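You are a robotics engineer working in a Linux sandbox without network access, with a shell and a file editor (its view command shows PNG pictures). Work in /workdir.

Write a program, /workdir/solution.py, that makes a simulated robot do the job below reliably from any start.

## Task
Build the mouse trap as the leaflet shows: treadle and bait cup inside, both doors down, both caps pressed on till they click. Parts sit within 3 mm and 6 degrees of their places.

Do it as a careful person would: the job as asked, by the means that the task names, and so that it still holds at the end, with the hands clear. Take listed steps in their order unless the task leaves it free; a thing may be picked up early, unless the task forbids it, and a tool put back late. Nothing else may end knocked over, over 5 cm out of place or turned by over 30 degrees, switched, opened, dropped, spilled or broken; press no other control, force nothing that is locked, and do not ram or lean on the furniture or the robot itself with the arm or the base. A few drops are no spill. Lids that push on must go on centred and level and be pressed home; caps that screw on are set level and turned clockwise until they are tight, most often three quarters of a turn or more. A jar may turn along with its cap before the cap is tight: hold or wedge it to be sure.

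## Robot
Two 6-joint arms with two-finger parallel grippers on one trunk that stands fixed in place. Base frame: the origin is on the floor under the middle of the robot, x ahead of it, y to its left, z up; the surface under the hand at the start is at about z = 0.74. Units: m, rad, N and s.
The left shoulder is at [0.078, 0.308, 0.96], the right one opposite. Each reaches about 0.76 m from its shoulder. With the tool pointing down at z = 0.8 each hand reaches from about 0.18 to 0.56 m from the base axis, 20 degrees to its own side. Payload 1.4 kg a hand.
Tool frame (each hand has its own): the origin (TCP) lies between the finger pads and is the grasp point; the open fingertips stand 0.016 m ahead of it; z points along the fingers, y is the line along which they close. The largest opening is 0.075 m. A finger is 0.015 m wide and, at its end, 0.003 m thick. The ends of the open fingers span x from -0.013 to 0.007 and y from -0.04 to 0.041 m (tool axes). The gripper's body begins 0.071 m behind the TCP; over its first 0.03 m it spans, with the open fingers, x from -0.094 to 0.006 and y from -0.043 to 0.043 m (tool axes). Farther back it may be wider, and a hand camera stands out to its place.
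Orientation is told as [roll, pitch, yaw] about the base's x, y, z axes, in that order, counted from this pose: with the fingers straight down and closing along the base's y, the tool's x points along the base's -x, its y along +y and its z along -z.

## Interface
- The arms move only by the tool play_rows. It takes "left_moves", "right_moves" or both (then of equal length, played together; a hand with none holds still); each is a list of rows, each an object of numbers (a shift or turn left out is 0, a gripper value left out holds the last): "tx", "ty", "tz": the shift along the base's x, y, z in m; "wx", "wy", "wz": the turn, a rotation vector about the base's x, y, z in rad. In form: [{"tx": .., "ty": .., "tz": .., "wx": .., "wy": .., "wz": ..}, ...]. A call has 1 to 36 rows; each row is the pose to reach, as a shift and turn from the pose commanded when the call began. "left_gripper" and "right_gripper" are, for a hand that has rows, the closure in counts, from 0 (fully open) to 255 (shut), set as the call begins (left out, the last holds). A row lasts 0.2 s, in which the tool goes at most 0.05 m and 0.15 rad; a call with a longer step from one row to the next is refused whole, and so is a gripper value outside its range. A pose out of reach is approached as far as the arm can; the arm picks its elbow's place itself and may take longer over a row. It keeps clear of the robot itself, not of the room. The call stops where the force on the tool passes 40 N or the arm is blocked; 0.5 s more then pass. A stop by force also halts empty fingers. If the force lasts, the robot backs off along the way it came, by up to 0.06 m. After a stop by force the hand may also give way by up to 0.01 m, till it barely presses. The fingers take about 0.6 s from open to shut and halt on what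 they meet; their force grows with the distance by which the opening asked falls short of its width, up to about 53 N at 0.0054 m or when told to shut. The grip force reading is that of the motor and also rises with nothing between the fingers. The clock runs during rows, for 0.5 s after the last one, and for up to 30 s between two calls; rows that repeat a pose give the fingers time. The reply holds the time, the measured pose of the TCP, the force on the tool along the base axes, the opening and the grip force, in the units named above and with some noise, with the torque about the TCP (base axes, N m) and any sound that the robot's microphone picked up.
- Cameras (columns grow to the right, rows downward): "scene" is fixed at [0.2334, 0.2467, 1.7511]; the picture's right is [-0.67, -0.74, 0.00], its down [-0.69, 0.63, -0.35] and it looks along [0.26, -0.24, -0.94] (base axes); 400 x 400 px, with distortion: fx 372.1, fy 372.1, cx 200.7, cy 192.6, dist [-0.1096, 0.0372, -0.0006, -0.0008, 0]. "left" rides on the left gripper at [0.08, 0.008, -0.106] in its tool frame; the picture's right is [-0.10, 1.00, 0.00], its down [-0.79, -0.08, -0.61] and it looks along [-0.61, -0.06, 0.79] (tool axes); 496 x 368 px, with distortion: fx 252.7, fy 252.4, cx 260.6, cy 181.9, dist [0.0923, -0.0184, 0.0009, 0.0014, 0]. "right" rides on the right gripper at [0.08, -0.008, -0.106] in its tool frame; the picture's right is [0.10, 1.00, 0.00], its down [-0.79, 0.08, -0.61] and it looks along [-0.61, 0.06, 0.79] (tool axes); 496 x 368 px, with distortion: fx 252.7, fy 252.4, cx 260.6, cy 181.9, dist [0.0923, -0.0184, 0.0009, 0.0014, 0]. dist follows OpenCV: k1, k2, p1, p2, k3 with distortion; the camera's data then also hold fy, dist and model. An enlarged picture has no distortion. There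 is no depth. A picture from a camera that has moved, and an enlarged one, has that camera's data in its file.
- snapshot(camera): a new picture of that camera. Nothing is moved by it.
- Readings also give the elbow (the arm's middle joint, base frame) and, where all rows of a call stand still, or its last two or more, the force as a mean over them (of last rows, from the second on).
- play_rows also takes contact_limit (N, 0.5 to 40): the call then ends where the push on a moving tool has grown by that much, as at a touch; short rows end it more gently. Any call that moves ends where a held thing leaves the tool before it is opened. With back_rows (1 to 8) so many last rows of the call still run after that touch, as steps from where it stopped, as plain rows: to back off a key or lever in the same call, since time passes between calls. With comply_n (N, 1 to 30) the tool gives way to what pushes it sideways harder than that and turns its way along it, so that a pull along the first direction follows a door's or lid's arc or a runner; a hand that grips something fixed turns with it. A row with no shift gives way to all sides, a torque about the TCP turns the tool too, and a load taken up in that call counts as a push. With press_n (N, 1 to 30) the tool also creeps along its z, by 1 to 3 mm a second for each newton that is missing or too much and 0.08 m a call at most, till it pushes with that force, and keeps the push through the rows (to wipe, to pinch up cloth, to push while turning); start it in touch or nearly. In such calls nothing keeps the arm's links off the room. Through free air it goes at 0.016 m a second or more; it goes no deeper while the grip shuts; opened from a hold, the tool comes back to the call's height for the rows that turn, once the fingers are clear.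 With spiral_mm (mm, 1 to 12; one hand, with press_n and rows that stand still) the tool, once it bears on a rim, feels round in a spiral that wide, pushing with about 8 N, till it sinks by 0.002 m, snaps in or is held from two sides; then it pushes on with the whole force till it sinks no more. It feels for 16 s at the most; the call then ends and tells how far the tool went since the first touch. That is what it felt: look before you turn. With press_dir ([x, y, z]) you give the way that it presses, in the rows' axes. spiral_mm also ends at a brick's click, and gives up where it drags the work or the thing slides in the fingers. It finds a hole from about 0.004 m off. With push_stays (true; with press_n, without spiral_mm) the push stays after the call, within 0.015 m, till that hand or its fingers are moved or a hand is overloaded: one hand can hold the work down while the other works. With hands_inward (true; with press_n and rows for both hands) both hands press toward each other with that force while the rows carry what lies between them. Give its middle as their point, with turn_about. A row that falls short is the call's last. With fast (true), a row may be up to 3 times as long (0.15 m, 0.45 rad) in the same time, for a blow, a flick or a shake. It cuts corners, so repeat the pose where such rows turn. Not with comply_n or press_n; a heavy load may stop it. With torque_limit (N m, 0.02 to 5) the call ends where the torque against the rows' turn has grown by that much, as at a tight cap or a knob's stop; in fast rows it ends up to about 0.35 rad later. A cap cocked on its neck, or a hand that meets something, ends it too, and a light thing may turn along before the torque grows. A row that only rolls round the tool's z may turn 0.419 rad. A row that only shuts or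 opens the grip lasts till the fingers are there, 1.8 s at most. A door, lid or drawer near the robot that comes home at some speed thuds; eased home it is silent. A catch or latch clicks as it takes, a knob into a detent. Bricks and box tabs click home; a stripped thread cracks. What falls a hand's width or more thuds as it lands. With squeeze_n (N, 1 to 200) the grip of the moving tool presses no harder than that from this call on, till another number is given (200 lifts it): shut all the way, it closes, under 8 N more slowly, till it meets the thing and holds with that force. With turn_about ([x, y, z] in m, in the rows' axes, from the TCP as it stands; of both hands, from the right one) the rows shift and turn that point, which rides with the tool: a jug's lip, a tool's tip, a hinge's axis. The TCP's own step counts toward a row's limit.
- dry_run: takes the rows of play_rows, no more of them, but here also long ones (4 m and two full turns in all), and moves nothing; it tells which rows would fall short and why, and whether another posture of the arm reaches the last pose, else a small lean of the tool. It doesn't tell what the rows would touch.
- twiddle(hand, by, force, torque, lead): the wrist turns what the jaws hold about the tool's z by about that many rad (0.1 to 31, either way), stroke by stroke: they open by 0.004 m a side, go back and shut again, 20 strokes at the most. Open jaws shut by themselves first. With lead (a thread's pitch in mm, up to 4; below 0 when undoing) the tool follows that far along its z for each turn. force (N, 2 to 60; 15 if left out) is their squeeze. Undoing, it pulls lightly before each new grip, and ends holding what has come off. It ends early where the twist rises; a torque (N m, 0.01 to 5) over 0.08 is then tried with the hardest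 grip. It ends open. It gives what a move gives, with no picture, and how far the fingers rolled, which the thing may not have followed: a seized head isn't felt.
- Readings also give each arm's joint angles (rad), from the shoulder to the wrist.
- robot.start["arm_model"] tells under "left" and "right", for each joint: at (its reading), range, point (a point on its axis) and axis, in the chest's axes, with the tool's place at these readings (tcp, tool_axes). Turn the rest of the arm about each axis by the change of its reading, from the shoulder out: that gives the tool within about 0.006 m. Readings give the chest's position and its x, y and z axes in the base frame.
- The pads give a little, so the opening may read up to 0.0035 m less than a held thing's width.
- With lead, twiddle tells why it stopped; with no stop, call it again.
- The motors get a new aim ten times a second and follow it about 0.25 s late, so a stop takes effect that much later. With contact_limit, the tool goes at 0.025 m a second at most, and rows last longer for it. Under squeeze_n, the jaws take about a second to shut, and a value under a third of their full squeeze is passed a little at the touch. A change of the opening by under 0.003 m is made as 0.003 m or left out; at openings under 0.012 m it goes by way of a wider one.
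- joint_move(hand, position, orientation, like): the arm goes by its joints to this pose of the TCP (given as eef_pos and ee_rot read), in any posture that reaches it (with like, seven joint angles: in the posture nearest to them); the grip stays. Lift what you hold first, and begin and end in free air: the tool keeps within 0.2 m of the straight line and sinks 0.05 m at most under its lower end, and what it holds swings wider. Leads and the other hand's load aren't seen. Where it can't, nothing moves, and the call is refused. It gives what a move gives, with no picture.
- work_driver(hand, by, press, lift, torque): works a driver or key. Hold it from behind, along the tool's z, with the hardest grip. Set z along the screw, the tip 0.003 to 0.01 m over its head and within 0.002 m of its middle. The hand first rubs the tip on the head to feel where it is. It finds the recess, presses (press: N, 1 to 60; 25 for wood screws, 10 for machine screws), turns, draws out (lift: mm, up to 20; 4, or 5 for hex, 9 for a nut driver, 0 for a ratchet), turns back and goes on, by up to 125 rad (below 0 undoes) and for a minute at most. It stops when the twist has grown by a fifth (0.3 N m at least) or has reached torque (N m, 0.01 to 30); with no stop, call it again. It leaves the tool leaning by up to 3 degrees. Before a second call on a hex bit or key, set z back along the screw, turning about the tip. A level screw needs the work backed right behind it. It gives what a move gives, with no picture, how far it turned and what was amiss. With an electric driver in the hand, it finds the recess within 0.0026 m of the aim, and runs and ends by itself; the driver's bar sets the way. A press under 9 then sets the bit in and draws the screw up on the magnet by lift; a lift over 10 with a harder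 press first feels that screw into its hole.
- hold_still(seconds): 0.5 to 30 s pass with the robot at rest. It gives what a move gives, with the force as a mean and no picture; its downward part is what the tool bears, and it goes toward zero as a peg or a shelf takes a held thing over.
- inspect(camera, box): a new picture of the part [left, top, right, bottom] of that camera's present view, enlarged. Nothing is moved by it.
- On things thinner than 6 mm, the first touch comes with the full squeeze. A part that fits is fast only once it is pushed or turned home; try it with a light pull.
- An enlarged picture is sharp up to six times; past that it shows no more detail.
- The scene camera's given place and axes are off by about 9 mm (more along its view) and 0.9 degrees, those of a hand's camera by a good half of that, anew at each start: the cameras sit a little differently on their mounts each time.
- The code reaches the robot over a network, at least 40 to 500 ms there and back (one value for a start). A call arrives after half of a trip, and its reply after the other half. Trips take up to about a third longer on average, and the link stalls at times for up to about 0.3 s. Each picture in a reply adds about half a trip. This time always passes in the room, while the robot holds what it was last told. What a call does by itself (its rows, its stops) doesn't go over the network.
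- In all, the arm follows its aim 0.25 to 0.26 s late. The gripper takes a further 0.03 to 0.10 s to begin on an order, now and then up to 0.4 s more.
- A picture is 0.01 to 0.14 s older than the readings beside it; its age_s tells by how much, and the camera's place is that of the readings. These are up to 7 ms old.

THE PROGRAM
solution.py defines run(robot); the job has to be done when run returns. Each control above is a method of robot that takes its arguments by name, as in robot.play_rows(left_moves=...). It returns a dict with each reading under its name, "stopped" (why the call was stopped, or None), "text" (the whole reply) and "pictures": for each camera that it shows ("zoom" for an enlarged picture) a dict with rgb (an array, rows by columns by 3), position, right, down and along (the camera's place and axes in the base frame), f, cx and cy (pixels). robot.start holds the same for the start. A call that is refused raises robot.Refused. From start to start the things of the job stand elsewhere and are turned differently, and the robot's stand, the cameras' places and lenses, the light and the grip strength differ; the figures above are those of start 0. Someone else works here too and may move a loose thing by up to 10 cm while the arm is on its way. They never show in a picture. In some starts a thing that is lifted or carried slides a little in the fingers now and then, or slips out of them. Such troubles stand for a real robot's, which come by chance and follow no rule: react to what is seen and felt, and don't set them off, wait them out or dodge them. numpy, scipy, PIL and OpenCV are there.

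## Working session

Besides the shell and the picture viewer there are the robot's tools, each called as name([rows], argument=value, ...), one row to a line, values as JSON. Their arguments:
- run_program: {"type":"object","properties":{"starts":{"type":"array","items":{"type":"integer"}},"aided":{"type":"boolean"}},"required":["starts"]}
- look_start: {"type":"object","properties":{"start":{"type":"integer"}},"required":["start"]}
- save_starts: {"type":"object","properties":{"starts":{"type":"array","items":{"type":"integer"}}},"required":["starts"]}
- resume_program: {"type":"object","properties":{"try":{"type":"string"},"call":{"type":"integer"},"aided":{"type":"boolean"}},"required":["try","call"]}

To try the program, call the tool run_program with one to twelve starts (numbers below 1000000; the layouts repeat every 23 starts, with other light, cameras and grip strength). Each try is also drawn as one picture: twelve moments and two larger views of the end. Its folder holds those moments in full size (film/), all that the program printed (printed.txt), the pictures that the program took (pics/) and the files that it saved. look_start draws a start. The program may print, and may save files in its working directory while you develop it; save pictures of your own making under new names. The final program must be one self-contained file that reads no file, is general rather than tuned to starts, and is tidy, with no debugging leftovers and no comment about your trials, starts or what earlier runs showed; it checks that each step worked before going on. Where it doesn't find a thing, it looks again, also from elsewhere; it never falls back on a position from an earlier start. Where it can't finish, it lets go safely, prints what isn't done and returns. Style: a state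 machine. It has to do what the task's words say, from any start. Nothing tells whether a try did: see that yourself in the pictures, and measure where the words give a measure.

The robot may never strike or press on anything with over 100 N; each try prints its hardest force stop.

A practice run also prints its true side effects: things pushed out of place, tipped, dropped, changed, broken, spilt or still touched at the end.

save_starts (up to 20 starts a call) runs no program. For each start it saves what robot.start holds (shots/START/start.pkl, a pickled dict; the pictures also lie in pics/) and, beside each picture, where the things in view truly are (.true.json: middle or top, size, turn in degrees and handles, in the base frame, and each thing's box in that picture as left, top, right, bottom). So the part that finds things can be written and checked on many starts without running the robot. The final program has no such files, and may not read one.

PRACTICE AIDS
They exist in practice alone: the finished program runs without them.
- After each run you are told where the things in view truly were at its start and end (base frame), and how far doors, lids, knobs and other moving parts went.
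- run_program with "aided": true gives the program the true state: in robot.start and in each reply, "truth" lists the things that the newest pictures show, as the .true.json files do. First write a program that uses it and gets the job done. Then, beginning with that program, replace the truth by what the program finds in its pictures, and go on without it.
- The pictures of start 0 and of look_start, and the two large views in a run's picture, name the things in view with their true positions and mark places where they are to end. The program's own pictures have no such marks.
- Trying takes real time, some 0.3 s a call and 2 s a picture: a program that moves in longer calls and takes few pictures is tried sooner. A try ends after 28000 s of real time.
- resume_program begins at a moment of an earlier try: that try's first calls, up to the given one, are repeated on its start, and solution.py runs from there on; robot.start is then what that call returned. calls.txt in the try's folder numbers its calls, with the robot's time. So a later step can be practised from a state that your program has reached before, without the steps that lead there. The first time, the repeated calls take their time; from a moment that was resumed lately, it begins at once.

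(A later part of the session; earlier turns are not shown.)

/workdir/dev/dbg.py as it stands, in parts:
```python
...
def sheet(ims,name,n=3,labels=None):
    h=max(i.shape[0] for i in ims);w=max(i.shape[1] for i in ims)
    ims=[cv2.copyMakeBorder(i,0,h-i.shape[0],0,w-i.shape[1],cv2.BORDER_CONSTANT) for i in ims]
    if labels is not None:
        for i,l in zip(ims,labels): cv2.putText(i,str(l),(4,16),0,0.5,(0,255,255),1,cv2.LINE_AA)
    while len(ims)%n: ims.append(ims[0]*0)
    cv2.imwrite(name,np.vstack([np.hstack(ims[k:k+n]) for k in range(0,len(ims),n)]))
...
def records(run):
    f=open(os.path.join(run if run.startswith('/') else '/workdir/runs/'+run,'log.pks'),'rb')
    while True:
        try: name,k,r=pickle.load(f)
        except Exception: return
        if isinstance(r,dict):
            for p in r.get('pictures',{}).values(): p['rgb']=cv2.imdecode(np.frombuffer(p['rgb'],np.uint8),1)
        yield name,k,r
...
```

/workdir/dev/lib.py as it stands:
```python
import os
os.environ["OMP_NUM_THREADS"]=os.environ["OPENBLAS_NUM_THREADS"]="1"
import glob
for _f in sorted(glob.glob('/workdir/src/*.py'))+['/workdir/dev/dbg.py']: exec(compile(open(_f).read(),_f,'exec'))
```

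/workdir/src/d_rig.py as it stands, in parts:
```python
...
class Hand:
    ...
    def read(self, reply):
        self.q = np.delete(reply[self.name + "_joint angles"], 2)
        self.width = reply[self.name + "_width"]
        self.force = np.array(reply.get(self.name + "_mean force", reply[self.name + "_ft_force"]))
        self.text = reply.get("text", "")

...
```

run_program(starts=[23,24,25,26,27,28,29,30,31,32,33,34], aided=true)

```text
start 23: the program ran to its end; ended at 19 s after 22 calls; force stops 0; side effects: none; picture: runs/009_start23/film.png
truly, at the start (base frame, m): trap board middle [0.526, 0.098, 0.784], turned -89.0 degrees; trap treadle middle [0.38, 0.027, 0.754], turned 2.0 degrees; bait cup middle [0.473, -0.074, 0.752], turned -75.0 degrees; mesh tunnel middle [0.565, 0.332, 0.77], turned -70.0 degrees; carrying handle middle [0.429, -0.288, 0.759], turned -121.0 degrees; door guide middle [0.406, 0.372, 0.779], turned -74.0 degrees; drop door middle [0.56, -0.201, 0.797], turned -90.0 degrees; door guide middle [0.43, 0.273, 0.779], turned -104.0 degrees; drop door middle [0.56, -0.257, 0.797], turned -90.0 degrees; push cap middle [0.522, -0.134, 0.748], turned 14.0 degrees; push cap middle [0.564, -0.081, 0.748], turned 81.0 degrees
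truly, at the end (base frame, m): trap board middle [0.526, 0.098, 0.784], turned -89.0 degrees; trap treadle middle [0.38, 0.027, 0.754], turned 2.0 degrees; bait cup middle [0.473, -0.074, 0.752], turned -75.0 degrees; mesh tunnel middle [0.565, 0.332, 0.77], turned -70.0 degrees; carrying handle middle [0.429, -0.288, 0.759], turned -121.0 degrees; door guide middle [0.406, 0.372, 0.779], turned -74.0 degrees; drop door middle [0.56, -0.201, 0.797], turned -90.0 degrees; door guide middle [0.43, 0.273, 0.779], turned -104.0 degrees; drop door middle [0.56, -0.257, 0.797], turned -90.0 degrees; push cap middle [0.522, -0.134, 0.748], turned 14.0 degrees; push cap middle [0.564, -0.081, 0.748], turned 81.0 degrees
calls 22 cpu 1

start 24: the program ran to its end; ended at 20 s after 22 calls; force stops 0; side effects: none; picture: runs/009_start24/film.png
truly, at the start (base frame, m): trap board middle [0.51, 0.072, 0.784], turned 82.0 degrees; trap treadle middle [0.628, 0.241, 0.754], turned 59.0 degrees; bait cup middle [0.503, 0.384, 0.752], turned 97.0 degrees; mesh tunnel middle [0.597, 0.373, 0.77], turned 109.0 degrees; carrying handle middle [0.374, -0.022, 0.759], turned -36.0 degrees; door guide middle [0.39, 0.364, 0.779], turned -103.0 degrees; drop door middle [0.56, -0.251, 0.797], turned -90.0 degrees; door guide middle [0.426, 0.259, 0.779], turned -94.0 degrees; drop door middle [0.56, -0.307, 0.797], turned -90.0 degrees; push cap middle [0.494, -0.17, 0.748], turned -111.0 degrees; push cap middle [0.433, -0.18, 0.748], turned -10.0 degrees
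truly, at the end (base frame, m): trap board middle [0.51, 0.072, 0.784], turned 82.0 degrees; trap treadle middle [0.628, 0.241, 0.754], turned 59.0 degrees; bait cup middle [0.503, 0.384, 0.752], turned 97.0 degrees; mesh tunnel middle [0.597, 0.373, 0.77], turned 109.0 degrees; carrying handle middle [0.374, -0.022, 0.759], turned -36.0 degrees; door guide middle [0.39, 0.364, 0.779], turned -103.0 degrees; drop door middle [0.56, -0.251, 0.797], turned -90.0 degrees; door guide middle [0.426, 0.259, 0.779], turned -94.0 degrees; drop door middle [0.56, -0.307, 0.797], turned -90.0 degrees; push cap middle [0.494, -0.17, 0.748], turned -111.0 degrees; push cap middle [0.433, -0.18, 0.748], turned -10.0 degrees
calls 22 cpu 1

start 25: the program ran to its end; ended at 16 s after 22 calls; force stops 0; side effects: none; picture: runs/009_start25/film.png
truly, at the start (base frame, m): trap board middle [0.494, 0.038, 0.784], turned -93.0 degrees; trap treadle middle [0.37, 0.007, 0.754], turned 54.0 degrees; bait cup middle [0.347, 0.084, 0.752], turned -115.0 degrees; mesh tunnel middle [0.585, 0.397, 0.77], turned -88.0 degrees; carrying handle middle [0.404, -0.149, 0.759], turned -122.0 degrees; door guide middle [0.371, 0.378, 0.779], turned -121.0 degrees; drop door middle [0.56, -0.201, 0.797], turned -90.0 degrees; door guide middle [0.397, 0.21, 0.779], turned -74.0 degrees; drop door middle [0.56, -0.257, 0.797], turned -90.0 degrees; push cap middle [0.498, -0.298, 0.748], turned -141.0 degrees; push cap middle [0.315, -0.056, 0.748], turned 45.0 degrees
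truly, at the end (base frame, m): trap board middle [0.494, 0.038, 0.784], turned -93.0 degrees; trap treadle middle [0.37, 0.007, 0.754], turned 54.0 degrees; bait cup middle [0.347, 0.084, 0.752], turned -115.0 degrees; mesh tunnel middle [0.585, 0.397, 0.77], turned -88.0 degrees; carrying handle middle [0.404, -0.149, 0.759], turned -122.0 degrees; door guide middle [0.371, 0.378, 0.779], turned -121.0 degrees; drop door middle [0.56, -0.201, 0.797], turned -90.0 degrees; door guide middle [0.397, 0.21, 0.779], turned -74.0 degrees; drop door middle [0.56, -0.257, 0.797], turned -90.0 degrees; push cap middle [0.498, -0.298, 0.748], turned -141.0 degrees; push cap middle [0.315, -0.056, 0.748], turned 45.0 degrees
calls 22 cpu 1

start 26: the program ran to its end; ended at 23 s after 22 calls; force stops 0; side effects: none; picture: runs/009_start26/film.png
truly, at the start (base frame, m): trap board middle [0.565, 0.14, 0.784], turned 91.0 degrees; trap treadle middle [0.508, -0.081, 0.754], turned -98.0 degrees; bait cup middle [0.375, 0.313, 0.752], turned 7.0 degrees; mesh tunnel middle [0.516, 0.342, 0.77], turned -6.0 degrees; carrying handle middle [0.323, -0.15, 0.759], turned 126.0 degrees; door guide middle [0.347, 0.404, 0.779], turned -54.0 degrees; drop door middle [0.51, -0.201, 0.797], turned -90.0 degrees; door guide middle [0.33, 0.254, 0.779], turned -96.0 degrees; drop door middle [0.51, -0.257, 0.797], turned -90.0 degrees; push cap middle [0.444, -0.117, 0.748], turned 127.0 degrees; push cap middle [0.333, -0.039, 0.748], turned -16.0 degrees
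truly, at the end (base frame, m): trap board middle [0.565, 0.14, 0.784], turned 91.0 degrees; trap treadle middle [0.508, -0.081, 0.754], turned -98.0 degrees; bait cup middle [0.375, 0.313, 0.752], turned 7.0 degrees; mesh tunnel middle [0.516, 0.342, 0.77], turned -6.0 degrees; carrying handle middle [0.323, -0.15, 0.759], turned 126.0 degrees; door guide middle [0.347, 0.404, 0.779], turned -54.0 degrees; drop door middle [0.51, -0.201, 0.797], turned -90.0 degrees; door guide middle [0.33, 0.254, 0.779], turned -96.0 degrees; drop door middle [0.51, -0.257, 0.797], turned -90.0 degrees; push cap middle [0.444, -0.117, 0.748], turned 127.0 degrees; push cap middle [0.333, -0.039, 0.748], turned -16.0 degrees
calls 22 cpu 1

start 27: the program ran to its end; ended at 16 s after 22 calls; force stops 0; side effects: none; picture: runs/009_start27/film.png
truly, at the start (base frame, m): trap board middle [0.436, -0.109, 0.784], turned 84.0 degrees; trap treadle middle [0.411, 0.1, 0.754], turned 48.0 degrees; bait cup middle [0.427, 0.211, 0.752], turned 170.0 degrees; mesh tunnel middle [0.749, 0.229, 0.77], turned 153.0 degrees; carrying handle middle [0.711, -0.396, 0.759], turned 26.0 degrees; door guide middle [0.499, 0.306, 0.779], turned -113.0 degrees; drop door middle [0.56, -0.351, 0.797], turned -90.0 degrees; door guide middle [0.534, 0.121, 0.779], turned -113.0 degrees; drop door middle [0.56, -0.407, 0.797], turned -90.0 degrees; push cap middle [0.44, -0.256, 0.748], turned -60.0 degrees; push cap middle [0.356, -0.304, 0.748], turned -29.0 degrees
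truly, at the end (base frame, m): trap board middle [0.436, -0.109, 0.784], turned 84.0 degrees; trap treadle middle [0.411, 0.1, 0.754], turned 48.0 degrees; bait cup middle [0.427, 0.211, 0.752], turned 170.0 degrees; mesh tunnel middle [0.749, 0.229, 0.77], turned 153.0 degrees; carrying handle middle [0.711, -0.396, 0.759], turned 26.0 degrees; door guide middle [0.499, 0.306, 0.779], turned -113.0 degrees; drop door middle [0.56, -0.351, 0.797], turned -90.0 degrees; door guide middle [0.534, 0.121, 0.779], turned -113.0 degrees; drop door middle [0.56, -0.407, 0.797], turned -90.0 degrees; push cap middle [0.44, -0.256, 0.748], turned -60.0 degrees; push cap middle [0.356, -0.304, 0.748], turned -29.0 degrees
calls 22 cpu 1

start 28: the program ran to its end; ended at 14 s after 22 calls; force stops 0; side effects: none; picture: runs/009_start28/film.png
truly, at the start (base frame, m): trap board middle [0.538, 0.047, 0.784], turned -73.0 degrees; trap treadle middle [0.362, 0.144, 0.754], turned 46.0 degrees; bait cup middle [0.406, 0.232, 0.752], turned 33.0 degrees; mesh tunnel middle [0.502, 0.316, 0.77], turned 121.0 degrees; carrying handle middle [0.404, -0.016, 0.759], turned 24.0 degrees; door guide middle [0.43, 0.464, 0.779], turned -93.0 degrees; drop door middle [0.51, -0.201, 0.797], turned -90.0 degrees; door guide middle [0.322, 0.245, 0.779], turned -97.0 degrees; drop door middle [0.51, -0.257, 0.797], turned -90.0 degrees; push cap middle [0.367, 0.062, 0.748], turned 164.0 degrees; push cap middle [0.4, -0.238, 0.748], turned 30.0 degrees
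truly, at the end (base frame, m): trap board middle [0.538, 0.047, 0.784], turned -73.0 degrees; trap treadle middle [0.362, 0.144, 0.754], turned 46.0 degrees; bait cup middle [0.406, 0.232, 0.752], turned 33.0 degrees; mesh tunnel middle [0.502, 0.316, 0.77], turned 121.0 degrees; carrying handle middle [0.404, -0.016, 0.759], turned 24.0 degrees; door guide middle [0.43, 0.464, 0.779], turned -93.0 degrees; drop door middle [0.51, -0.201, 0.797], turned -90.0 degrees; door guide middle [0.322, 0.245, 0.779], turned -97.0 degrees; drop door middle [0.51, -0.257, 0.797], turned -90.0 degrees; push cap middle [0.367, 0.062, 0.748], turned 164.0 degrees; push cap middle [0.4, -0.238, 0.748], turned 30.0 degrees
calls 22 cpu 1

start 29: the program ran to its end; ended at 17 s after 22 calls; force stops 0; side effects: none; picture: runs/009_start29/film.png
truly, at the start (base frame, m): trap board middle [0.54, 0.148, 0.784], turned -90.0 degrees; trap treadle middle [0.518, -0.016, 0.754], turned 1.0 degrees; bait cup middle [0.631, 0.004, 0.752], turned -174.0 degrees; mesh tunnel middle [0.499, 0.311, 0.77], turned -177.0 degrees; carrying handle middle [0.417, 0.133, 0.759], turned 42.0 degrees; door guide middle [0.459, 0.428, 0.779], turned -68.0 degrees; drop door middle [0.56, -0.151, 0.797], turned -90.0 degrees; door guide middle [0.412, 0.368, 0.779], turned -92.0 degrees; drop door middle [0.56, -0.207, 0.797], turned -90.0 degrees; push cap middle [0.469, -0.16, 0.748], turned 98.0 degrees; push cap middle [0.469, -0.093, 0.748], turned -116.0 degrees
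truly, at the end (base frame, m): trap board middle [0.54, 0.148, 0.784], turned -90.0 degrees; trap treadle middle [0.518, -0.016, 0.754], turned 1.0 degrees; bait cup middle [0.631, 0.004, 0.752], turned -174.0 degrees; mesh tunnel middle [0.499, 0.311, 0.77], turned -177.0 degrees; carrying handle middle [0.417, 0.133, 0.759], turned 42.0 degrees; door guide middle [0.459, 0.428, 0.779], turned -68.0 degrees; drop door middle [0.56, -0.151, 0.797], turned -90.0 degrees; door guide middle [0.412, 0.368, 0.779], turned -92.0 degrees; drop door middle [0.56, -0.207, 0.797], turned -90.0 degrees; push cap middle [0.469, -0.16, 0.748], turned 98.0 degrees; push cap middle [0.469, -0.093, 0.748], turned -116.0 degrees
calls 22 cpu 1

start 30: the program ran to its end; ended at 16 s after 22 calls; force stops 0; side effects: none; picture: runs/009_start30/film.png
truly, at the start (base frame, m): trap board middle [0.459, -0.323, 0.784], turned -139.0 degrees; trap treadle middle [0.553, -0.01, 0.754], turned 115.0 degrees; bait cup middle [0.338, -0.181, 0.752], turned -12.0 degrees; mesh tunnel middle [0.581, -0.147, 0.77], turned 41.0 degrees; carrying handle middle [0.367, -0.122, 0.759], turned 57.0 degrees; door guide middle [0.721, 0.032, 0.779], turned -115.0 degrees; drop door middle [0.289, -0.432, 0.797], turned -135.0 degrees; door guide middle [0.502, -0.093, 0.779], turned -171.0 degrees; drop door middle [0.25, -0.472, 0.797], turned -135.0 degrees; push cap middle [0.343, -0.296, 0.748], turned -132.0 degrees; push cap middle [0.316, -0.266, 0.748], turned 45.0 degrees; mouse trap leaflet middle [0.669, -0.379, 0.873], turned -132.0 degrees
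truly, at the end (base frame, m): trap board middle [0.459, -0.323, 0.784], turned -139.0 degrees; trap treadle middle [0.553, -0.01, 0.754], turned 115.0 degrees; bait cup middle [0.338, -0.181, 0.752], turned -12.0 degrees; mesh tunnel middle [0.581, -0.147, 0.77], turned 41.0 degrees; carrying handle middle [0.367, -0.122, 0.759], turned 57.0 degrees; door guide middle [0.721, 0.032, 0.779], turned -115.0 degrees; drop door middle [0.289, -0.432, 0.797], turned -135.0 degrees; door guide middle [0.502, -0.093, 0.779], turned -171.0 degrees; drop door middle [0.25, -0.472, 0.797], turned -135.0 degrees; push cap middle [0.343, -0.296, 0.748], turned -132.0 degrees; push cap middle [0.316, -0.266, 0.748], turned 45.0 degrees
calls 22 cpu 1

start 31: the program ran to its end; ended at 18 s after 22 calls; force stops 0; side effects: none; picture: runs/009_start31/film.png
truly, at the start (base frame, m): trap board middle [0.527, 0.133, 0.784], turned 61.0 degrees; trap treadle middle [0.724, 0.422, 0.754], turned 36.0 degrees; bait cup middle [0.456, -0.153, 0.752], turned -99.0 degrees; mesh tunnel middle [0.587, 0.348, 0.77], turned 20.0 degrees; carrying handle middle [0.376, -0.153, 0.759], turned 156.0 degrees; door guide middle [0.508, 0.499, 0.779], turned -89.0 degrees; drop door middle [0.56, -0.151, 0.797], turned -90.0 degrees; door guide middle [0.489, 0.435, 0.779], turned -99.0 degrees; drop door middle [0.56, -0.207, 0.797], turned -90.0 degrees; push cap middle [0.374, -0.042, 0.748], turned 64.0 degrees; push cap middle [0.35, 0.151, 0.748], turned -128.0 degrees
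truly, at the end (base frame, m): trap board middle [0.527, 0.133, 0.784], turned 61.0 degrees; trap treadle middle [0.724, 0.422, 0.754], turned 36.0 degrees; bait cup middle [0.456, -0.153, 0.752], turned -99.0 degrees; mesh tunnel middle [0.587, 0.348, 0.77], turned 20.0 degrees; carrying handle middle [0.376, -0.153, 0.759], turned 156.0 degrees; door guide middle [0.508, 0.499, 0.779], turned -89.0 degrees; drop door middle [0.56, -0.151, 0.797], turned -90.0 degrees; door guide middle [0.489, 0.435, 0.779], turned -99.0 degrees; drop door middle [0.56, -0.207, 0.797], turned -90.0 degrees; push cap middle [0.374, -0.042, 0.748], turned 64.0 degrees; push cap middle [0.35, 0.151, 0.748], turned -128.0 degrees
calls 22 cpu 1

start 32: the program ran to its end; ended at 16 s after 22 calls; force stops 0; side effects: none; picture: runs/009_start32/film.png
truly, at the start (base frame, m): trap board middle [0.548, 0.205, 0.784], turned 10.0 degrees; trap treadle middle [0.614, 0.398, 0.754], turned 153.0 degrees; bait cup middle [0.337, 0.112, 0.752], turned -25.0 degrees; mesh tunnel middle [0.601, 0.511, 0.77], turned 179.0 degrees; carrying handle middle [0.456, -0.014, 0.759], turned -151.0 degrees; door guide middle [0.459, 0.488, 0.779], turned -56.0 degrees; drop door middle [0.56, -0.151, 0.797], turned -90.0 degrees; door guide middle [0.437, 0.363, 0.779], turned -78.0 degrees; drop door middle [0.56, -0.207, 0.797], turned -90.0 degrees; push cap middle [0.403, 0.211, 0.748], turned -107.0 degrees; push cap middle [0.434, -0.225, 0.748], turned -37.0 degrees
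truly, at the end (base frame, m): trap board middle [0.548, 0.205, 0.784], turned 10.0 degrees; trap treadle middle [0.614, 0.398, 0.754], turned 153.0 degrees; bait cup middle [0.337, 0.112, 0.752], turned -25.0 degrees; mesh tunnel middle [0.601, 0.511, 0.77], turned 179.0 degrees; carrying handle middle [0.456, -0.014, 0.759], turned -151.0 degrees; door guide middle [0.459, 0.488, 0.779], turned -56.0 degrees; drop door middle [0.56, -0.151, 0.797], turned -90.0 degrees; door guide middle [0.437, 0.363, 0.779], turned -78.0 degrees; drop door middle [0.56, -0.207, 0.797], turned -90.0 degrees; push cap middle [0.403, 0.211, 0.748], turned -107.0 degrees; push cap middle [0.434, -0.225, 0.748], turned -37.0 degrees
calls 22 cpu 1

start 33: the program ran to its end; ended at 14 s after 22 calls; force stops 0; side effects: none; picture: runs/009_start33/film.png
truly, at the start (base frame, m): trap board middle [0.422, -0.182, 0.784], turned 20.0 degrees; trap treadle middle [0.295, -0.086, 0.754], turned 25.0 degrees; bait cup middle [0.491, -0.011, 0.752], turned -111.0 degrees; mesh tunnel middle [0.603, -0.071, 0.77], turned -6.0 degrees; carrying handle middle [0.426, -0.362, 0.759], turned 139.0 degrees; door guide middle [0.653, 0.074, 0.779], turned -149.0 degrees; drop door middle [0.254, -0.397, 0.797], turned -135.0 degrees; door guide middle [0.536, 0.071, 0.779], turned -117.0 degrees; drop door middle [0.214, -0.436, 0.797], turned -135.0 degrees; push cap middle [0.175, -0.27, 0.748], turned -105.0 degrees; push cap middle [0.254, -0.14, 0.748], turned -11.0 degrees; mouse trap leaflet middle [0.632, -0.344, 0.873], turned -135.0 degrees
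truly, at the end (base frame, m): trap board middle [0.422, -0.182, 0.784], turned 20.0 degrees; trap treadle middle [0.295, -0.086, 0.754], turned 25.0 degrees; bait cup middle [0.491, -0.011, 0.752], turned -111.0 degrees; mesh tunnel middle [0.603, -0.071, 0.77], turned -6.0 degrees; carrying handle middle [0.426, -0.362, 0.759], turned 139.0 degrees; door guide middle [0.653, 0.074, 0.779], turned -149.0 degrees; drop door middle [0.254, -0.397, 0.797], turned -135.0 degrees; door guide middle [0.536, 0.071, 0.779], turned -117.0 degrees; drop door middle [0.214, -0.436, 0.797], turned -135.0 degrees; push cap middle [0.175, -0.27, 0.748], turned -105.0 degrees; push cap middle [0.254, -0.14, 0.748], turned -11.0 degrees; mouse trap leaflet middle [0.632, -0.344, 0.873], turned -135.0 degrees
calls 22 cpu 1

start 34: the program ran to its end; ended at 25 s after 22 calls; force stops 0; side effects: none; picture: runs/009_start34/film.png
truly, at the start (base frame, m): trap board middle [0.52, 0.208, 0.784], turned 62.0 degrees; trap treadle middle [0.341, 0.2, 0.754], turned 102.0 degrees; bait cup middle [0.34, -0.031, 0.752], turned -172.0 degrees; mesh tunnel middle [0.651, 0.483, 0.77], turned -169.0 degrees; carrying handle middle [0.49, -0.016, 0.759], turned 146.0 degrees; door guide middle [0.428, 0.447, 0.779], turned -68.0 degrees; drop door middle [0.56, -0.151, 0.797], turned -90.0 degrees; door guide middle [0.427, 0.363, 0.779], turned -90.0 degrees; drop door middle [0.56, -0.207, 0.797], turned -90.0 degrees; push cap middle [0.465, -0.1, 0.748], turned 65.0 degrees; push cap middle [0.348, 0.102, 0.748], turned -53.0 degrees
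truly, at the end (base frame, m): trap board middle [0.52, 0.208, 0.784], turned 62.0 degrees; trap treadle middle [0.341, 0.2, 0.754], turned 102.0 degrees; bait cup middle [0.34, -0.031, 0.752], turned -172.0 degrees; mesh tunnel middle [0.651, 0.483, 0.77], turned -169.0 degrees; carrying handle middle [0.49, -0.016, 0.759], turned 146.0 degrees; door guide middle [0.428, 0.447, 0.779], turned -68.0 degrees; drop door middle [0.56, -0.151, 0.797], turned -90.0 degrees; door guide middle [0.427, 0.363, 0.779], turned -90.0 degrees; drop door middle [0.56, -0.207, 0.797], turned -90.0 degrees; push cap middle [0.465, -0.1, 0.748], turned 65.0 degrees; push cap middle [0.348, 0.102, 0.748], turned -53.0 degrees
calls 22 cpu 1
```

run_program(starts=[35,36,37,38,39,40,41,42,43,44,45], aided=true)

```text
start 35: the program ran to its end; ended at 12 s after 22 calls; force stops 0; side effects: none; picture: runs/010_start35/film.png
truly, at the start (base frame, m): trap board middle [0.524, 0.052, 0.784], turned -55.0 degrees; trap treadle middle [0.388, 0.216, 0.754], turned -175.0 degrees; bait cup middle [0.546, 0.243, 0.752], turned 165.0 degrees; mesh tunnel middle [0.61, 0.345, 0.77], turned -84.0 degrees; carrying handle middle [0.729, -0.218, 0.759], turned 54.0 degrees; door guide middle [0.466, 0.423, 0.779], turned -123.0 degrees; drop door middle [0.56, -0.201, 0.797], turned -90.0 degrees; door guide middle [0.385, 0.296, 0.779], turned -108.0 degrees; drop door middle [0.56, -0.257, 0.797], turned -90.0 degrees; push cap middle [0.428, -0.228, 0.748], turned 137.0 degrees; push cap middle [0.514, -0.117, 0.748], turned -66.0 degrees
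truly, at the end (base frame, m): trap board middle [0.524, 0.052, 0.784], turned -55.0 degrees; trap treadle middle [0.388, 0.216, 0.754], turned -175.0 degrees; bait cup middle [0.546, 0.243, 0.752], turned 165.0 degrees; mesh tunnel middle [0.61, 0.345, 0.77], turned -84.0 degrees; carrying handle middle [0.729, -0.218, 0.759], turned 54.0 degrees; door guide middle [0.466, 0.423, 0.779], turned -123.0 degrees; drop door middle [0.56, -0.201, 0.797], turned -90.0 degrees; door guide middle [0.385, 0.296, 0.779], turned -108.0 degrees; drop door middle [0.56, -0.257, 0.797], turned -90.0 degrees; push cap middle [0.428, -0.228, 0.748], turned 137.0 degrees; push cap middle [0.514, -0.117, 0.748], turned -66.0 degrees
calls 22 cpu 1

start 36: the program ran to its end; ended at 17 s after 22 calls; force stops 0; side effects: none; picture: runs/010_start36/film.png
truly, at the start (base frame, m): trap board middle [0.523, 0.127, 0.784], turned 117.0 degrees; trap treadle middle [0.424, -0.118, 0.754], turned -6.0 degrees; bait cup middle [0.369, 0.182, 0.752], turned 9.0 degrees; mesh tunnel middle [0.624, 0.384, 0.77], turned 74.0 degrees; carrying handle middle [0.364, -0.239, 0.759], turned 44.0 degrees; door guide middle [0.484, 0.38, 0.779], turned -84.0 degrees; drop door middle [0.51, -0.201, 0.797], turned -90.0 degrees; door guide middle [0.353, 0.326, 0.779], turned -101.0 degrees; drop door middle [0.51, -0.257, 0.797], turned -90.0 degrees; push cap middle [0.423, -0.055, 0.748], turned -7.0 degrees; push cap middle [0.593, -0.111, 0.748], turned 66.0 degrees
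truly, at the end (base frame, m): trap board middle [0.523, 0.127, 0.784], turned 117.0 degrees; trap treadle middle [0.424, -0.118, 0.754], turned -6.0 degrees; bait cup middle [0.369, 0.182, 0.752], turned 9.0 degrees; mesh tunnel middle [0.624, 0.384, 0.77], turned 74.0 degrees; carrying handle middle [0.364, -0.239, 0.759], turned 44.0 degrees; door guide middle [0.484, 0.38, 0.779], turned -84.0 degrees; drop door middle [0.51, -0.201, 0.797], turned -90.0 degrees; door guide middle [0.353, 0.326, 0.779], turned -101.0 degrees; drop door middle [0.51, -0.257, 0.797], turned -90.0 degrees; push cap middle [0.423, -0.055, 0.748], turned -7.0 degrees; push cap middle [0.593, -0.111, 0.748], turned 66.0 degrees
calls 22 cpu 1

start 37: the program ran to its end; ended at 24 s after 22 calls; force stops 0; side effects: none; picture: runs/010_start37/film.png
truly, at the start (base frame, m): trap board middle [0.534, 0.135, 0.784], turned -84.0 degrees; trap treadle middle [0.37, 0.096, 0.754], turned -73.0 degrees; bait cup middle [0.551, 0.333, 0.752], turned 126.0 degrees; mesh tunnel middle [0.59, 0.446, 0.77], turned -102.0 degrees; carrying handle middle [0.409, -0.161, 0.759], turned 49.0 degrees; door guide middle [0.4, 0.427, 0.779], turned -111.0 degrees; drop door middle [0.56, -0.151, 0.797], turned -90.0 degrees; door guide middle [0.441, 0.307, 0.779], turned -86.0 degrees; drop door middle [0.56, -0.207, 0.797], turned -90.0 degrees; push cap middle [0.441, -0.009, 0.748], turned -20.0 degrees; push cap middle [0.446, -0.252, 0.748], turned 52.0 degrees
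truly, at the end (base frame, m): trap board middle [0.534, 0.135, 0.784], turned -84.0 degrees; trap treadle middle [0.37, 0.096, 0.754], turned -73.0 degrees; bait cup middle [0.551, 0.333, 0.752], turned 126.0 degrees; mesh tunnel middle [0.59, 0.446, 0.77], turned -102.0 degrees; carrying handle middle [0.409, -0.161, 0.759], turned 49.0 degrees; door guide middle [0.4, 0.427, 0.779], turned -111.0 degrees; drop door middle [0.56, -0.151, 0.797], turned -90.0 degrees; door guide middle [0.441, 0.307, 0.779], turned -86.0 degrees; drop door middle [0.56, -0.207, 0.797], turned -90.0 degrees; push cap middle [0.441, -0.009, 0.748], turned -20.0 degrees; push cap middle [0.446, -0.252, 0.748], turned 52.0 degrees
calls 22 cpu 1

start 38: the program ran to its end; ended at 24 s after 22 calls; force stops 0; side effects: none; picture: runs/010_start38/film.png
truly, at the start (base frame, m): trap board middle [0.452, 0.211, 0.784], turned 109.0 degrees; trap treadle middle [0.333, -0.009, 0.754], turned 153.0 degrees; bait cup middle [0.313, 0.422, 0.752], turned -18.0 degrees; mesh tunnel middle [0.395, 0.539, 0.77], turned 152.0 degrees; carrying handle middle [0.325, -0.239, 0.759], turned -163.0 degrees; door guide middle [0.407, 0.421, 0.779], turned -74.0 degrees; drop door middle [0.46, -0.151, 0.797], turned -90.0 degrees; door guide middle [0.364, 0.372, 0.779], turned -94.0 degrees; drop door middle [0.46, -0.207, 0.797], turned -90.0 degrees; push cap middle [0.246, 0.251, 0.748], turned -43.0 degrees; push cap middle [0.229, 0.159, 0.748], turned -22.0 degrees; mouse trap leaflet middle [0.694, 0.15, 0.873], turned -90.0 degrees
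truly, at the end (base frame, m): trap board middle [0.452, 0.211, 0.784], turned 109.0 degrees; trap treadle middle [0.333, -0.009, 0.754], turned 153.0 degrees; bait cup middle [0.313, 0.422, 0.752], turned -18.0 degrees; mesh tunnel middle [0.395, 0.539, 0.77], turned 152.0 degrees; carrying handle middle [0.325, -0.239, 0.759], turned -163.0 degrees; door guide middle [0.407, 0.421, 0.779], turned -74.0 degrees; drop door middle [0.46, -0.151, 0.797], turned -90.0 degrees; door guide middle [0.364, 0.372, 0.779], turned -94.0 degrees; drop door middle [0.46, -0.207, 0.797], turned -90.0 degrees; push cap middle [0.246, 0.251, 0.748], turned -43.0 degrees; push cap middle [0.229, 0.159, 0.748], turned -22.0 degrees
calls 22 cpu 1

start 39: the program ran to its end; ended at 25 s after 22 calls; force stops 0; side effects: none; picture: runs/010_start39/film.png
truly, at the start (base frame, m): trap board middle [0.517, 0.141, 0.784], turned 99.0 degrees; trap treadle middle [0.397, 0.082, 0.754], turned -169.0 degrees; bait cup middle [0.39, 0.183, 0.752], turned -120.0 degrees; mesh tunnel middle [0.579, 0.412, 0.77], turned 12.0 degrees; carrying handle middle [0.639, 0.019, 0.759], turned 11.0 degrees; door guide middle [0.465, 0.511, 0.779], turned -99.0 degrees; drop door middle [0.56, -0.151, 0.797], turned -90.0 degrees; door guide middle [0.417, 0.361, 0.779], turned -126.0 degrees; drop door middle [0.56, -0.207, 0.797], turned -90.0 degrees; push cap middle [0.438, -0.04, 0.748], turned 95.0 degrees; push cap middle [0.339, 0.066, 0.748], turned -132.0 degrees
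truly, at the end (base frame, m): trap board middle [0.517, 0.141, 0.784], turned 99.0 degrees; trap treadle middle [0.397, 0.082, 0.754], turned -169.0 degrees; bait cup middle [0.39, 0.183, 0.752], turned -120.0 degrees; mesh tunnel middle [0.579, 0.412, 0.77], turned 12.0 degrees; carrying handle middle [0.639, 0.019, 0.759], turned 11.0 degrees; door guide middle [0.465, 0.511, 0.779], turned -99.0 degrees; drop door middle [0.56, -0.151, 0.797], turned -90.0 degrees; door guide middle [0.417, 0.361, 0.779], turned -126.0 degrees; drop door middle [0.56, -0.207, 0.797], turned -90.0 degrees; push cap middle [0.438, -0.04, 0.748], turned 95.0 degrees; push cap middle [0.339, 0.066, 0.748], turned -132.0 degrees
calls 22 cpu 1

start 40: the program ran to its end; ended at 26 s after 22 calls; force stops 0; side effects: none; picture: runs/010_start40/film.png
truly, at the start (base frame, m): trap board middle [0.539, 0.027, 0.784], turned -98.0 degrees; trap treadle middle [0.349, 0.052, 0.754], turned -75.0 degrees; bait cup middle [0.532, 0.185, 0.752], turned -177.0 degrees; mesh tunnel middle [0.584, 0.308, 0.77], turned -115.0 degrees; carrying handle middle [0.443, -0.299, 0.759], turned -169.0 degrees; door guide middle [0.455, 0.354, 0.779], turned -79.0 degrees; drop door middle [0.56, -0.251, 0.797], turned -90.0 degrees; door guide middle [0.438, 0.271, 0.779], turned -98.0 degrees; drop door middle [0.56, -0.307, 0.797], turned -90.0 degrees; push cap middle [0.409, 0.143, 0.748], turned -79.0 degrees
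truly, at the end (base frame, m): trap board middle [0.539, 0.027, 0.784], turned -98.0 degrees; trap treadle middle [0.349, 0.052, 0.754], turned -75.0 degrees; bait cup middle [0.532, 0.185, 0.752], turned -177.0 degrees; mesh tunnel middle [0.584, 0.308, 0.77], turned -115.0 degrees; carrying handle middle [0.443, -0.299, 0.759], turned -169.0 degrees; door guide middle [0.455, 0.354, 0.779], turned -79.0 degrees; drop door middle [0.56, -0.251, 0.797], turned -90.0 degrees; door guide middle [0.438, 0.271, 0.779], turned -98.0 degrees; drop door middle [0.56, -0.307, 0.797], turned -90.0 degrees; push cap middle [0.409, 0.143, 0.748], turned -79.0 degrees; push cap middle [0.494, -0.363, 0.748], turned 61.0 degrees
calls 22 cpu 1

start 41: the program ran to its end; ended at 21 s after 22 calls; force stops 0; side effects: none; picture: runs/010_start41/film.png
truly, at the start (base frame, m): trap board middle [0.576, -0.159, 0.784], turned 58.0 degrees; trap treadle middle [0.449, -0.041, 0.754], turned -75.0 degrees; bait cup middle [0.408, -0.392, 0.752], turned 106.0 degrees; mesh tunnel middle [0.738, -0.033, 0.77], turned 101.0 degrees; carrying handle middle [0.312, -0.279, 0.759], turned 46.0 degrees; door guide middle [0.611, 0.054, 0.779], turned -117.0 degrees; drop door middle [0.289, -0.432, 0.797], turned -135.0 degrees; door guide middle [0.52, 0.009, 0.779], turned -168.0 degrees; drop door middle [0.25, -0.472, 0.797], turned -135.0 degrees; push cap middle [0.398, -0.316, 0.748], turned 49.0 degrees; push cap middle [0.431, -0.152, 0.748], turned 124.0 degrees; mouse trap leaflet middle [0.66, -0.376, 0.873], turned -134.0 degrees
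truly, at the end (base frame, m): trap board middle [0.576, -0.159, 0.784], turned 58.0 degrees; trap treadle middle [0.449, -0.041, 0.754], turned -75.0 degrees; bait cup middle [0.408, -0.392, 0.752], turned 106.0 degrees; mesh tunnel middle [0.738, -0.033, 0.77], turned 101.0 degrees; carrying handle middle [0.312, -0.279, 0.759], turned 46.0 degrees; door guide middle [0.611, 0.054, 0.779], turned -117.0 degrees; drop door middle [0.289, -0.432, 0.797], turned -135.0 degrees; door guide middle [0.52, 0.009, 0.779], turned -168.0 degrees; drop door middle [0.25, -0.472, 0.797], turned -135.0 degrees; push cap middle [0.398, -0.316, 0.748], turned 49.0 degrees; push cap middle [0.431, -0.152, 0.748], turned 124.0 degrees
calls 22 cpu 1

start 42: the program ran to its end; ended at 14 s after 22 calls; force stops 0; side effects: none; picture: runs/010_start42/film.png
truly, at the start (base frame, m): trap board middle [0.482, 0.179, 0.784], turned 56.0 degrees; trap treadle middle [0.433, 0.563, 0.754], turned -155.0 degrees; bait cup middle [0.359, -0.03, 0.752], turned -1.0 degrees; mesh tunnel middle [0.63, 0.448, 0.77], turned 71.0 degrees; carrying handle middle [0.554, -0.037, 0.759], turned 55.0 degrees; door guide middle [0.507, 0.472, 0.779], turned -92.0 degrees; drop door middle [0.56, -0.151, 0.797], turned -90.0 degrees; door guide middle [0.406, 0.394, 0.779], turned -89.0 degrees; drop door middle [0.56, -0.207, 0.797], turned -90.0 degrees; push cap middle [0.627, 0.114, 0.748], turned 45.0 degrees; push cap middle [0.417, 0.004, 0.748], turned 149.0 degrees
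truly, at the end (base frame, m): trap board middle [0.482, 0.179, 0.784], turned 56.0 degrees; trap treadle middle [0.433, 0.563, 0.754], turned -155.0 degrees; bait cup middle [0.359, -0.03, 0.752], turned -1.0 degrees; mesh tunnel middle [0.63, 0.448, 0.77], turned 71.0 degrees; carrying handle middle [0.554, -0.037, 0.759], turned 55.0 degrees; door guide middle [0.507, 0.472, 0.779], turned -92.0 degrees; drop door middle [0.56, -0.151, 0.797], turned -90.0 degrees; door guide middle [0.406, 0.394, 0.779], turned -89.0 degrees; drop door middle [0.56, -0.207, 0.797], turned -90.0 degrees; push cap middle [0.627, 0.114, 0.748], turned 45.0 degrees; push cap middle [0.417, 0.004, 0.748], turned 149.0 degrees
calls 22 cpu 1

start 43: the program ran to its end; ended at 14 s after 22 calls; force stops 0; side effects: none; picture: runs/010_start43/film.png
truly, at the start (base frame, m): trap board middle [0.496, 0.094, 0.784], turned -71.0 degrees; trap treadle middle [0.372, 0.262, 0.754], turned -99.0 degrees; bait cup middle [0.488, 0.275, 0.752], turned -83.0 degrees; mesh tunnel middle [0.582, 0.338, 0.77], turned -81.0 degrees; carrying handle middle [0.494, -0.316, 0.759], turned -31.0 degrees; door guide middle [0.548, 0.508, 0.779], turned -83.0 degrees; drop door middle [0.56, -0.151, 0.797], turned -90.0 degrees; door guide middle [0.434, 0.419, 0.779], turned -119.0 degrees; drop door middle [0.56, -0.207, 0.797], turned -90.0 degrees; push cap middle [0.378, 0.153, 0.748], turned -129.0 degrees; push cap middle [0.53, -0.105, 0.748], turned 134.0 degrees
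truly, at the end (base frame, m): trap board middle [0.496, 0.094, 0.784], turned -71.0 degrees; trap treadle middle [0.372, 0.262, 0.754], turned -99.0 degrees; bait cup middle [0.488, 0.275, 0.752], turned -83.0 degrees; mesh tunnel middle [0.582, 0.338, 0.77], turned -81.0 degrees; carrying handle middle [0.494, -0.316, 0.759], turned -31.0 degrees; door guide middle [0.548, 0.508, 0.779], turned -83.0 degrees; drop door middle [0.56, -0.151, 0.797], turned -90.0 degrees; door guide middle [0.434, 0.419, 0.779], turned -119.0 degrees; drop door middle [0.56, -0.207, 0.797], turned -90.0 degrees; push cap middle [0.378, 0.153, 0.748], turned -129.0 degrees; push cap middle [0.53, -0.105, 0.748], turned 134.0 degrees
calls 22 cpu 1

start 44: the program ran to its end; ended at 21 s after 22 calls; force stops 0; side effects: none; picture: runs/010_start44/film.png
truly, at the start (base frame, m): trap board middle [0.546, 0.154, 0.784], turned 1.0 degrees; trap treadle middle [0.574, 0.287, 0.754], turned 13.0 degrees; bait cup middle [0.394, 0.002, 0.752], turned 142.0 degrees; mesh tunnel middle [0.592, 0.405, 0.77], turned 96.0 degrees; carrying handle middle [0.458, -0.149, 0.759], turned 28.0 degrees; door guide middle [0.44, 0.315, 0.779], turned -81.0 degrees; drop door middle [0.56, -0.251, 0.797], turned -90.0 degrees; door guide middle [0.472, 0.258, 0.779], turned -85.0 degrees; drop door middle [0.56, -0.307, 0.797], turned -90.0 degrees; push cap middle [0.622, -0.079, 0.748], turned -101.0 degrees; push cap middle [0.44, -0.018, 0.748], turned -8.0 degrees
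truly, at the end (base frame, m): trap board middle [0.546, 0.154, 0.784], turned 1.0 degrees; trap treadle middle [0.574, 0.287, 0.754], turned 13.0 degrees; bait cup middle [0.394, 0.002, 0.752], turned 142.0 degrees; mesh tunnel middle [0.592, 0.405, 0.77], turned 96.0 degrees; carrying handle middle [0.458, -0.149, 0.759], turned 28.0 degrees; door guide middle [0.44, 0.315, 0.779], turned -81.0 degrees; drop door middle [0.56, -0.251, 0.797], turned -90.0 degrees; door guide middle [0.472, 0.258, 0.779], turned -85.0 degrees; drop door middle [0.56, -0.307, 0.797], turned -90.0 degrees; push cap middle [0.622, -0.079, 0.748], turned -101.0 degrees; push cap middle [0.44, -0.018, 0.748], turned -8.0 degrees
calls 22 cpu 1

start 45: the program ran to its end; ended at 14 s after 22 calls; force stops 0; side effects: none; picture: runs/010_start45/film.png
truly, at the start (base frame, m): trap board middle [0.502, 0.118, 0.784], turned 101.0 degrees; trap treadle middle [0.374, -0.03, 0.754], turned 40.0 degrees; bait cup middle [0.614, 0.34, 0.752], turned -179.0 degrees; mesh tunnel middle [0.602, 0.439, 0.77], turned -50.0 degrees; carrying handle middle [0.537, -0.329, 0.759], turned -58.0 degrees; door guide middle [0.395, 0.49, 0.779], turned -70.0 degrees; drop door middle [0.56, -0.151, 0.797], turned -90.0 degrees; door guide middle [0.394, 0.318, 0.779], turned -112.0 degrees; drop door middle [0.56, -0.207, 0.797], turned -90.0 degrees; push cap middle [0.372, 0.26, 0.748], turned 6.0 degrees; push cap middle [0.433, -0.11, 0.748], turned -176.0 degrees
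truly, at the end (base frame, m): trap board middle [0.502, 0.118, 0.784], turned 101.0 degrees; trap treadle middle [0.374, -0.03, 0.754], turned 40.0 degrees; bait cup middle [0.614, 0.34, 0.752], turned -179.0 degrees; mesh tunnel middle [0.602, 0.439, 0.77], turned -50.0 degrees; carrying handle middle [0.537, -0.329, 0.759], turned -58.0 degrees; door guide middle [0.395, 0.49, 0.779], turned -70.0 degrees; drop door middle [0.56, -0.151, 0.797], turned -90.0 degrees; door guide middle [0.394, 0.318, 0.779], turned -112.0 degrees; drop door middle [0.56, -0.207, 0.797], turned -90.0 degrees; push cap middle [0.372, 0.26, 0.748], turned 6.0 degrees; push cap middle [0.433, -0.11, 0.748], turned -176.0 degrees
calls 22 cpu 1
```

```bash
cd /workdir && cat > dev/mos.py <<'E'
exec(open('/workdir/dev/lib.py').read())
sys.path.insert(0,'/workdir/dev')
import json
def things(s):
    out={}
    for st in (s,):
      for c in ('scene','left','right'):
        for t in json.load(open(f'/workdir/shots/{st}/pics/000_{c}.true.json'))['things']: out[(t['name'],tuple(t['centre']))]=t
    o=list(out.values())
    if s==17: o.append(dict(name='push cap',centre=[0.494,-0.363,0.748],yaw=0))
    return o
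def mosaic(tiles,f=1000.0,half=620):
    rgb=np.zeros((2*half,2*half,3),np.uint8)
    for t in tiles:
        k=f/t['f'];M=np.array([[k,0,half-0.5-k*(t['cx']-0.5)],[0,k,half-0.5-k*(t['cy']-0.5)]])
        cv2.warpAffine(t['rgb'],M,rgb.shape[1::-1],rgb,cv2.INTER_LINEAR,cv2.BORDER_TRANSPARENT)
    return dict(tiles[0],rgb=rgb,f=f,cx=half,cy=half)
def load(s):
    R=list(records(glob.glob(f'/workdir/runs/0[01][09]_start{s+23}')[0]))
    tiles=[r['pictures']['zoom'] for n,k,r in R if n=='inspect' and k['camera']=='scene']
    hands=[(k['camera'],r['pictures']['zoom']) for n,k,r in R if n=='inspect' and k['camera']!='scene']
    return R[0][2],tiles,hands
if __name__=='__main__':
    ims=[]
    for s in range(23):
        st,tiles,hands=load(s)
        if s==0: print([(t['f'],t['cx'],t['cy'],np.round(t['along'],3)) for t in tiles][:5],[np.median(t['rgb'].reshape(-1,3),0) for t in tiles])
        ims.append(cv2.resize(mosaic(tiles)['rgb'][:,:,::-1],(330,330),interpolation=cv2.INTER_AREA))
    sheet(ims,'/workdir/dev/o.png',6,range(23))
    cv2.imwrite('/workdir/dev/o2.png',mosaic(load(5)[1])['rgb'][:,:,::-1])
E
python dev/mos.py
```

```text
[(803.8, 524.7, 504.3, array([ 0.3  ,  0.02 , -0.954])), (830.7, 201.4, 508.1, array([ 0.3  ,  0.02 , -0.954])), (799.8, -120.9, 503.3, array([ 0.3  ,  0.02 , -0.954])), (825.0, 527.7, 180.0, array([ 0.3  ,  0.02 , -0.954])), (862.5, 201.6, 179.8, array([ 0.3  ,  0.02 , -0.954]))] [array([112., 123.,  81.]), array([121., 138.,  97.]), array([111., 124.,  83.]), array([130., 104.,  72.]), array([146., 113.,  80.]), array([115.,  94.,  65.]), array([99., 91., 77.]), array([89., 87., 82.]), array([75., 75., 68.])]
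```

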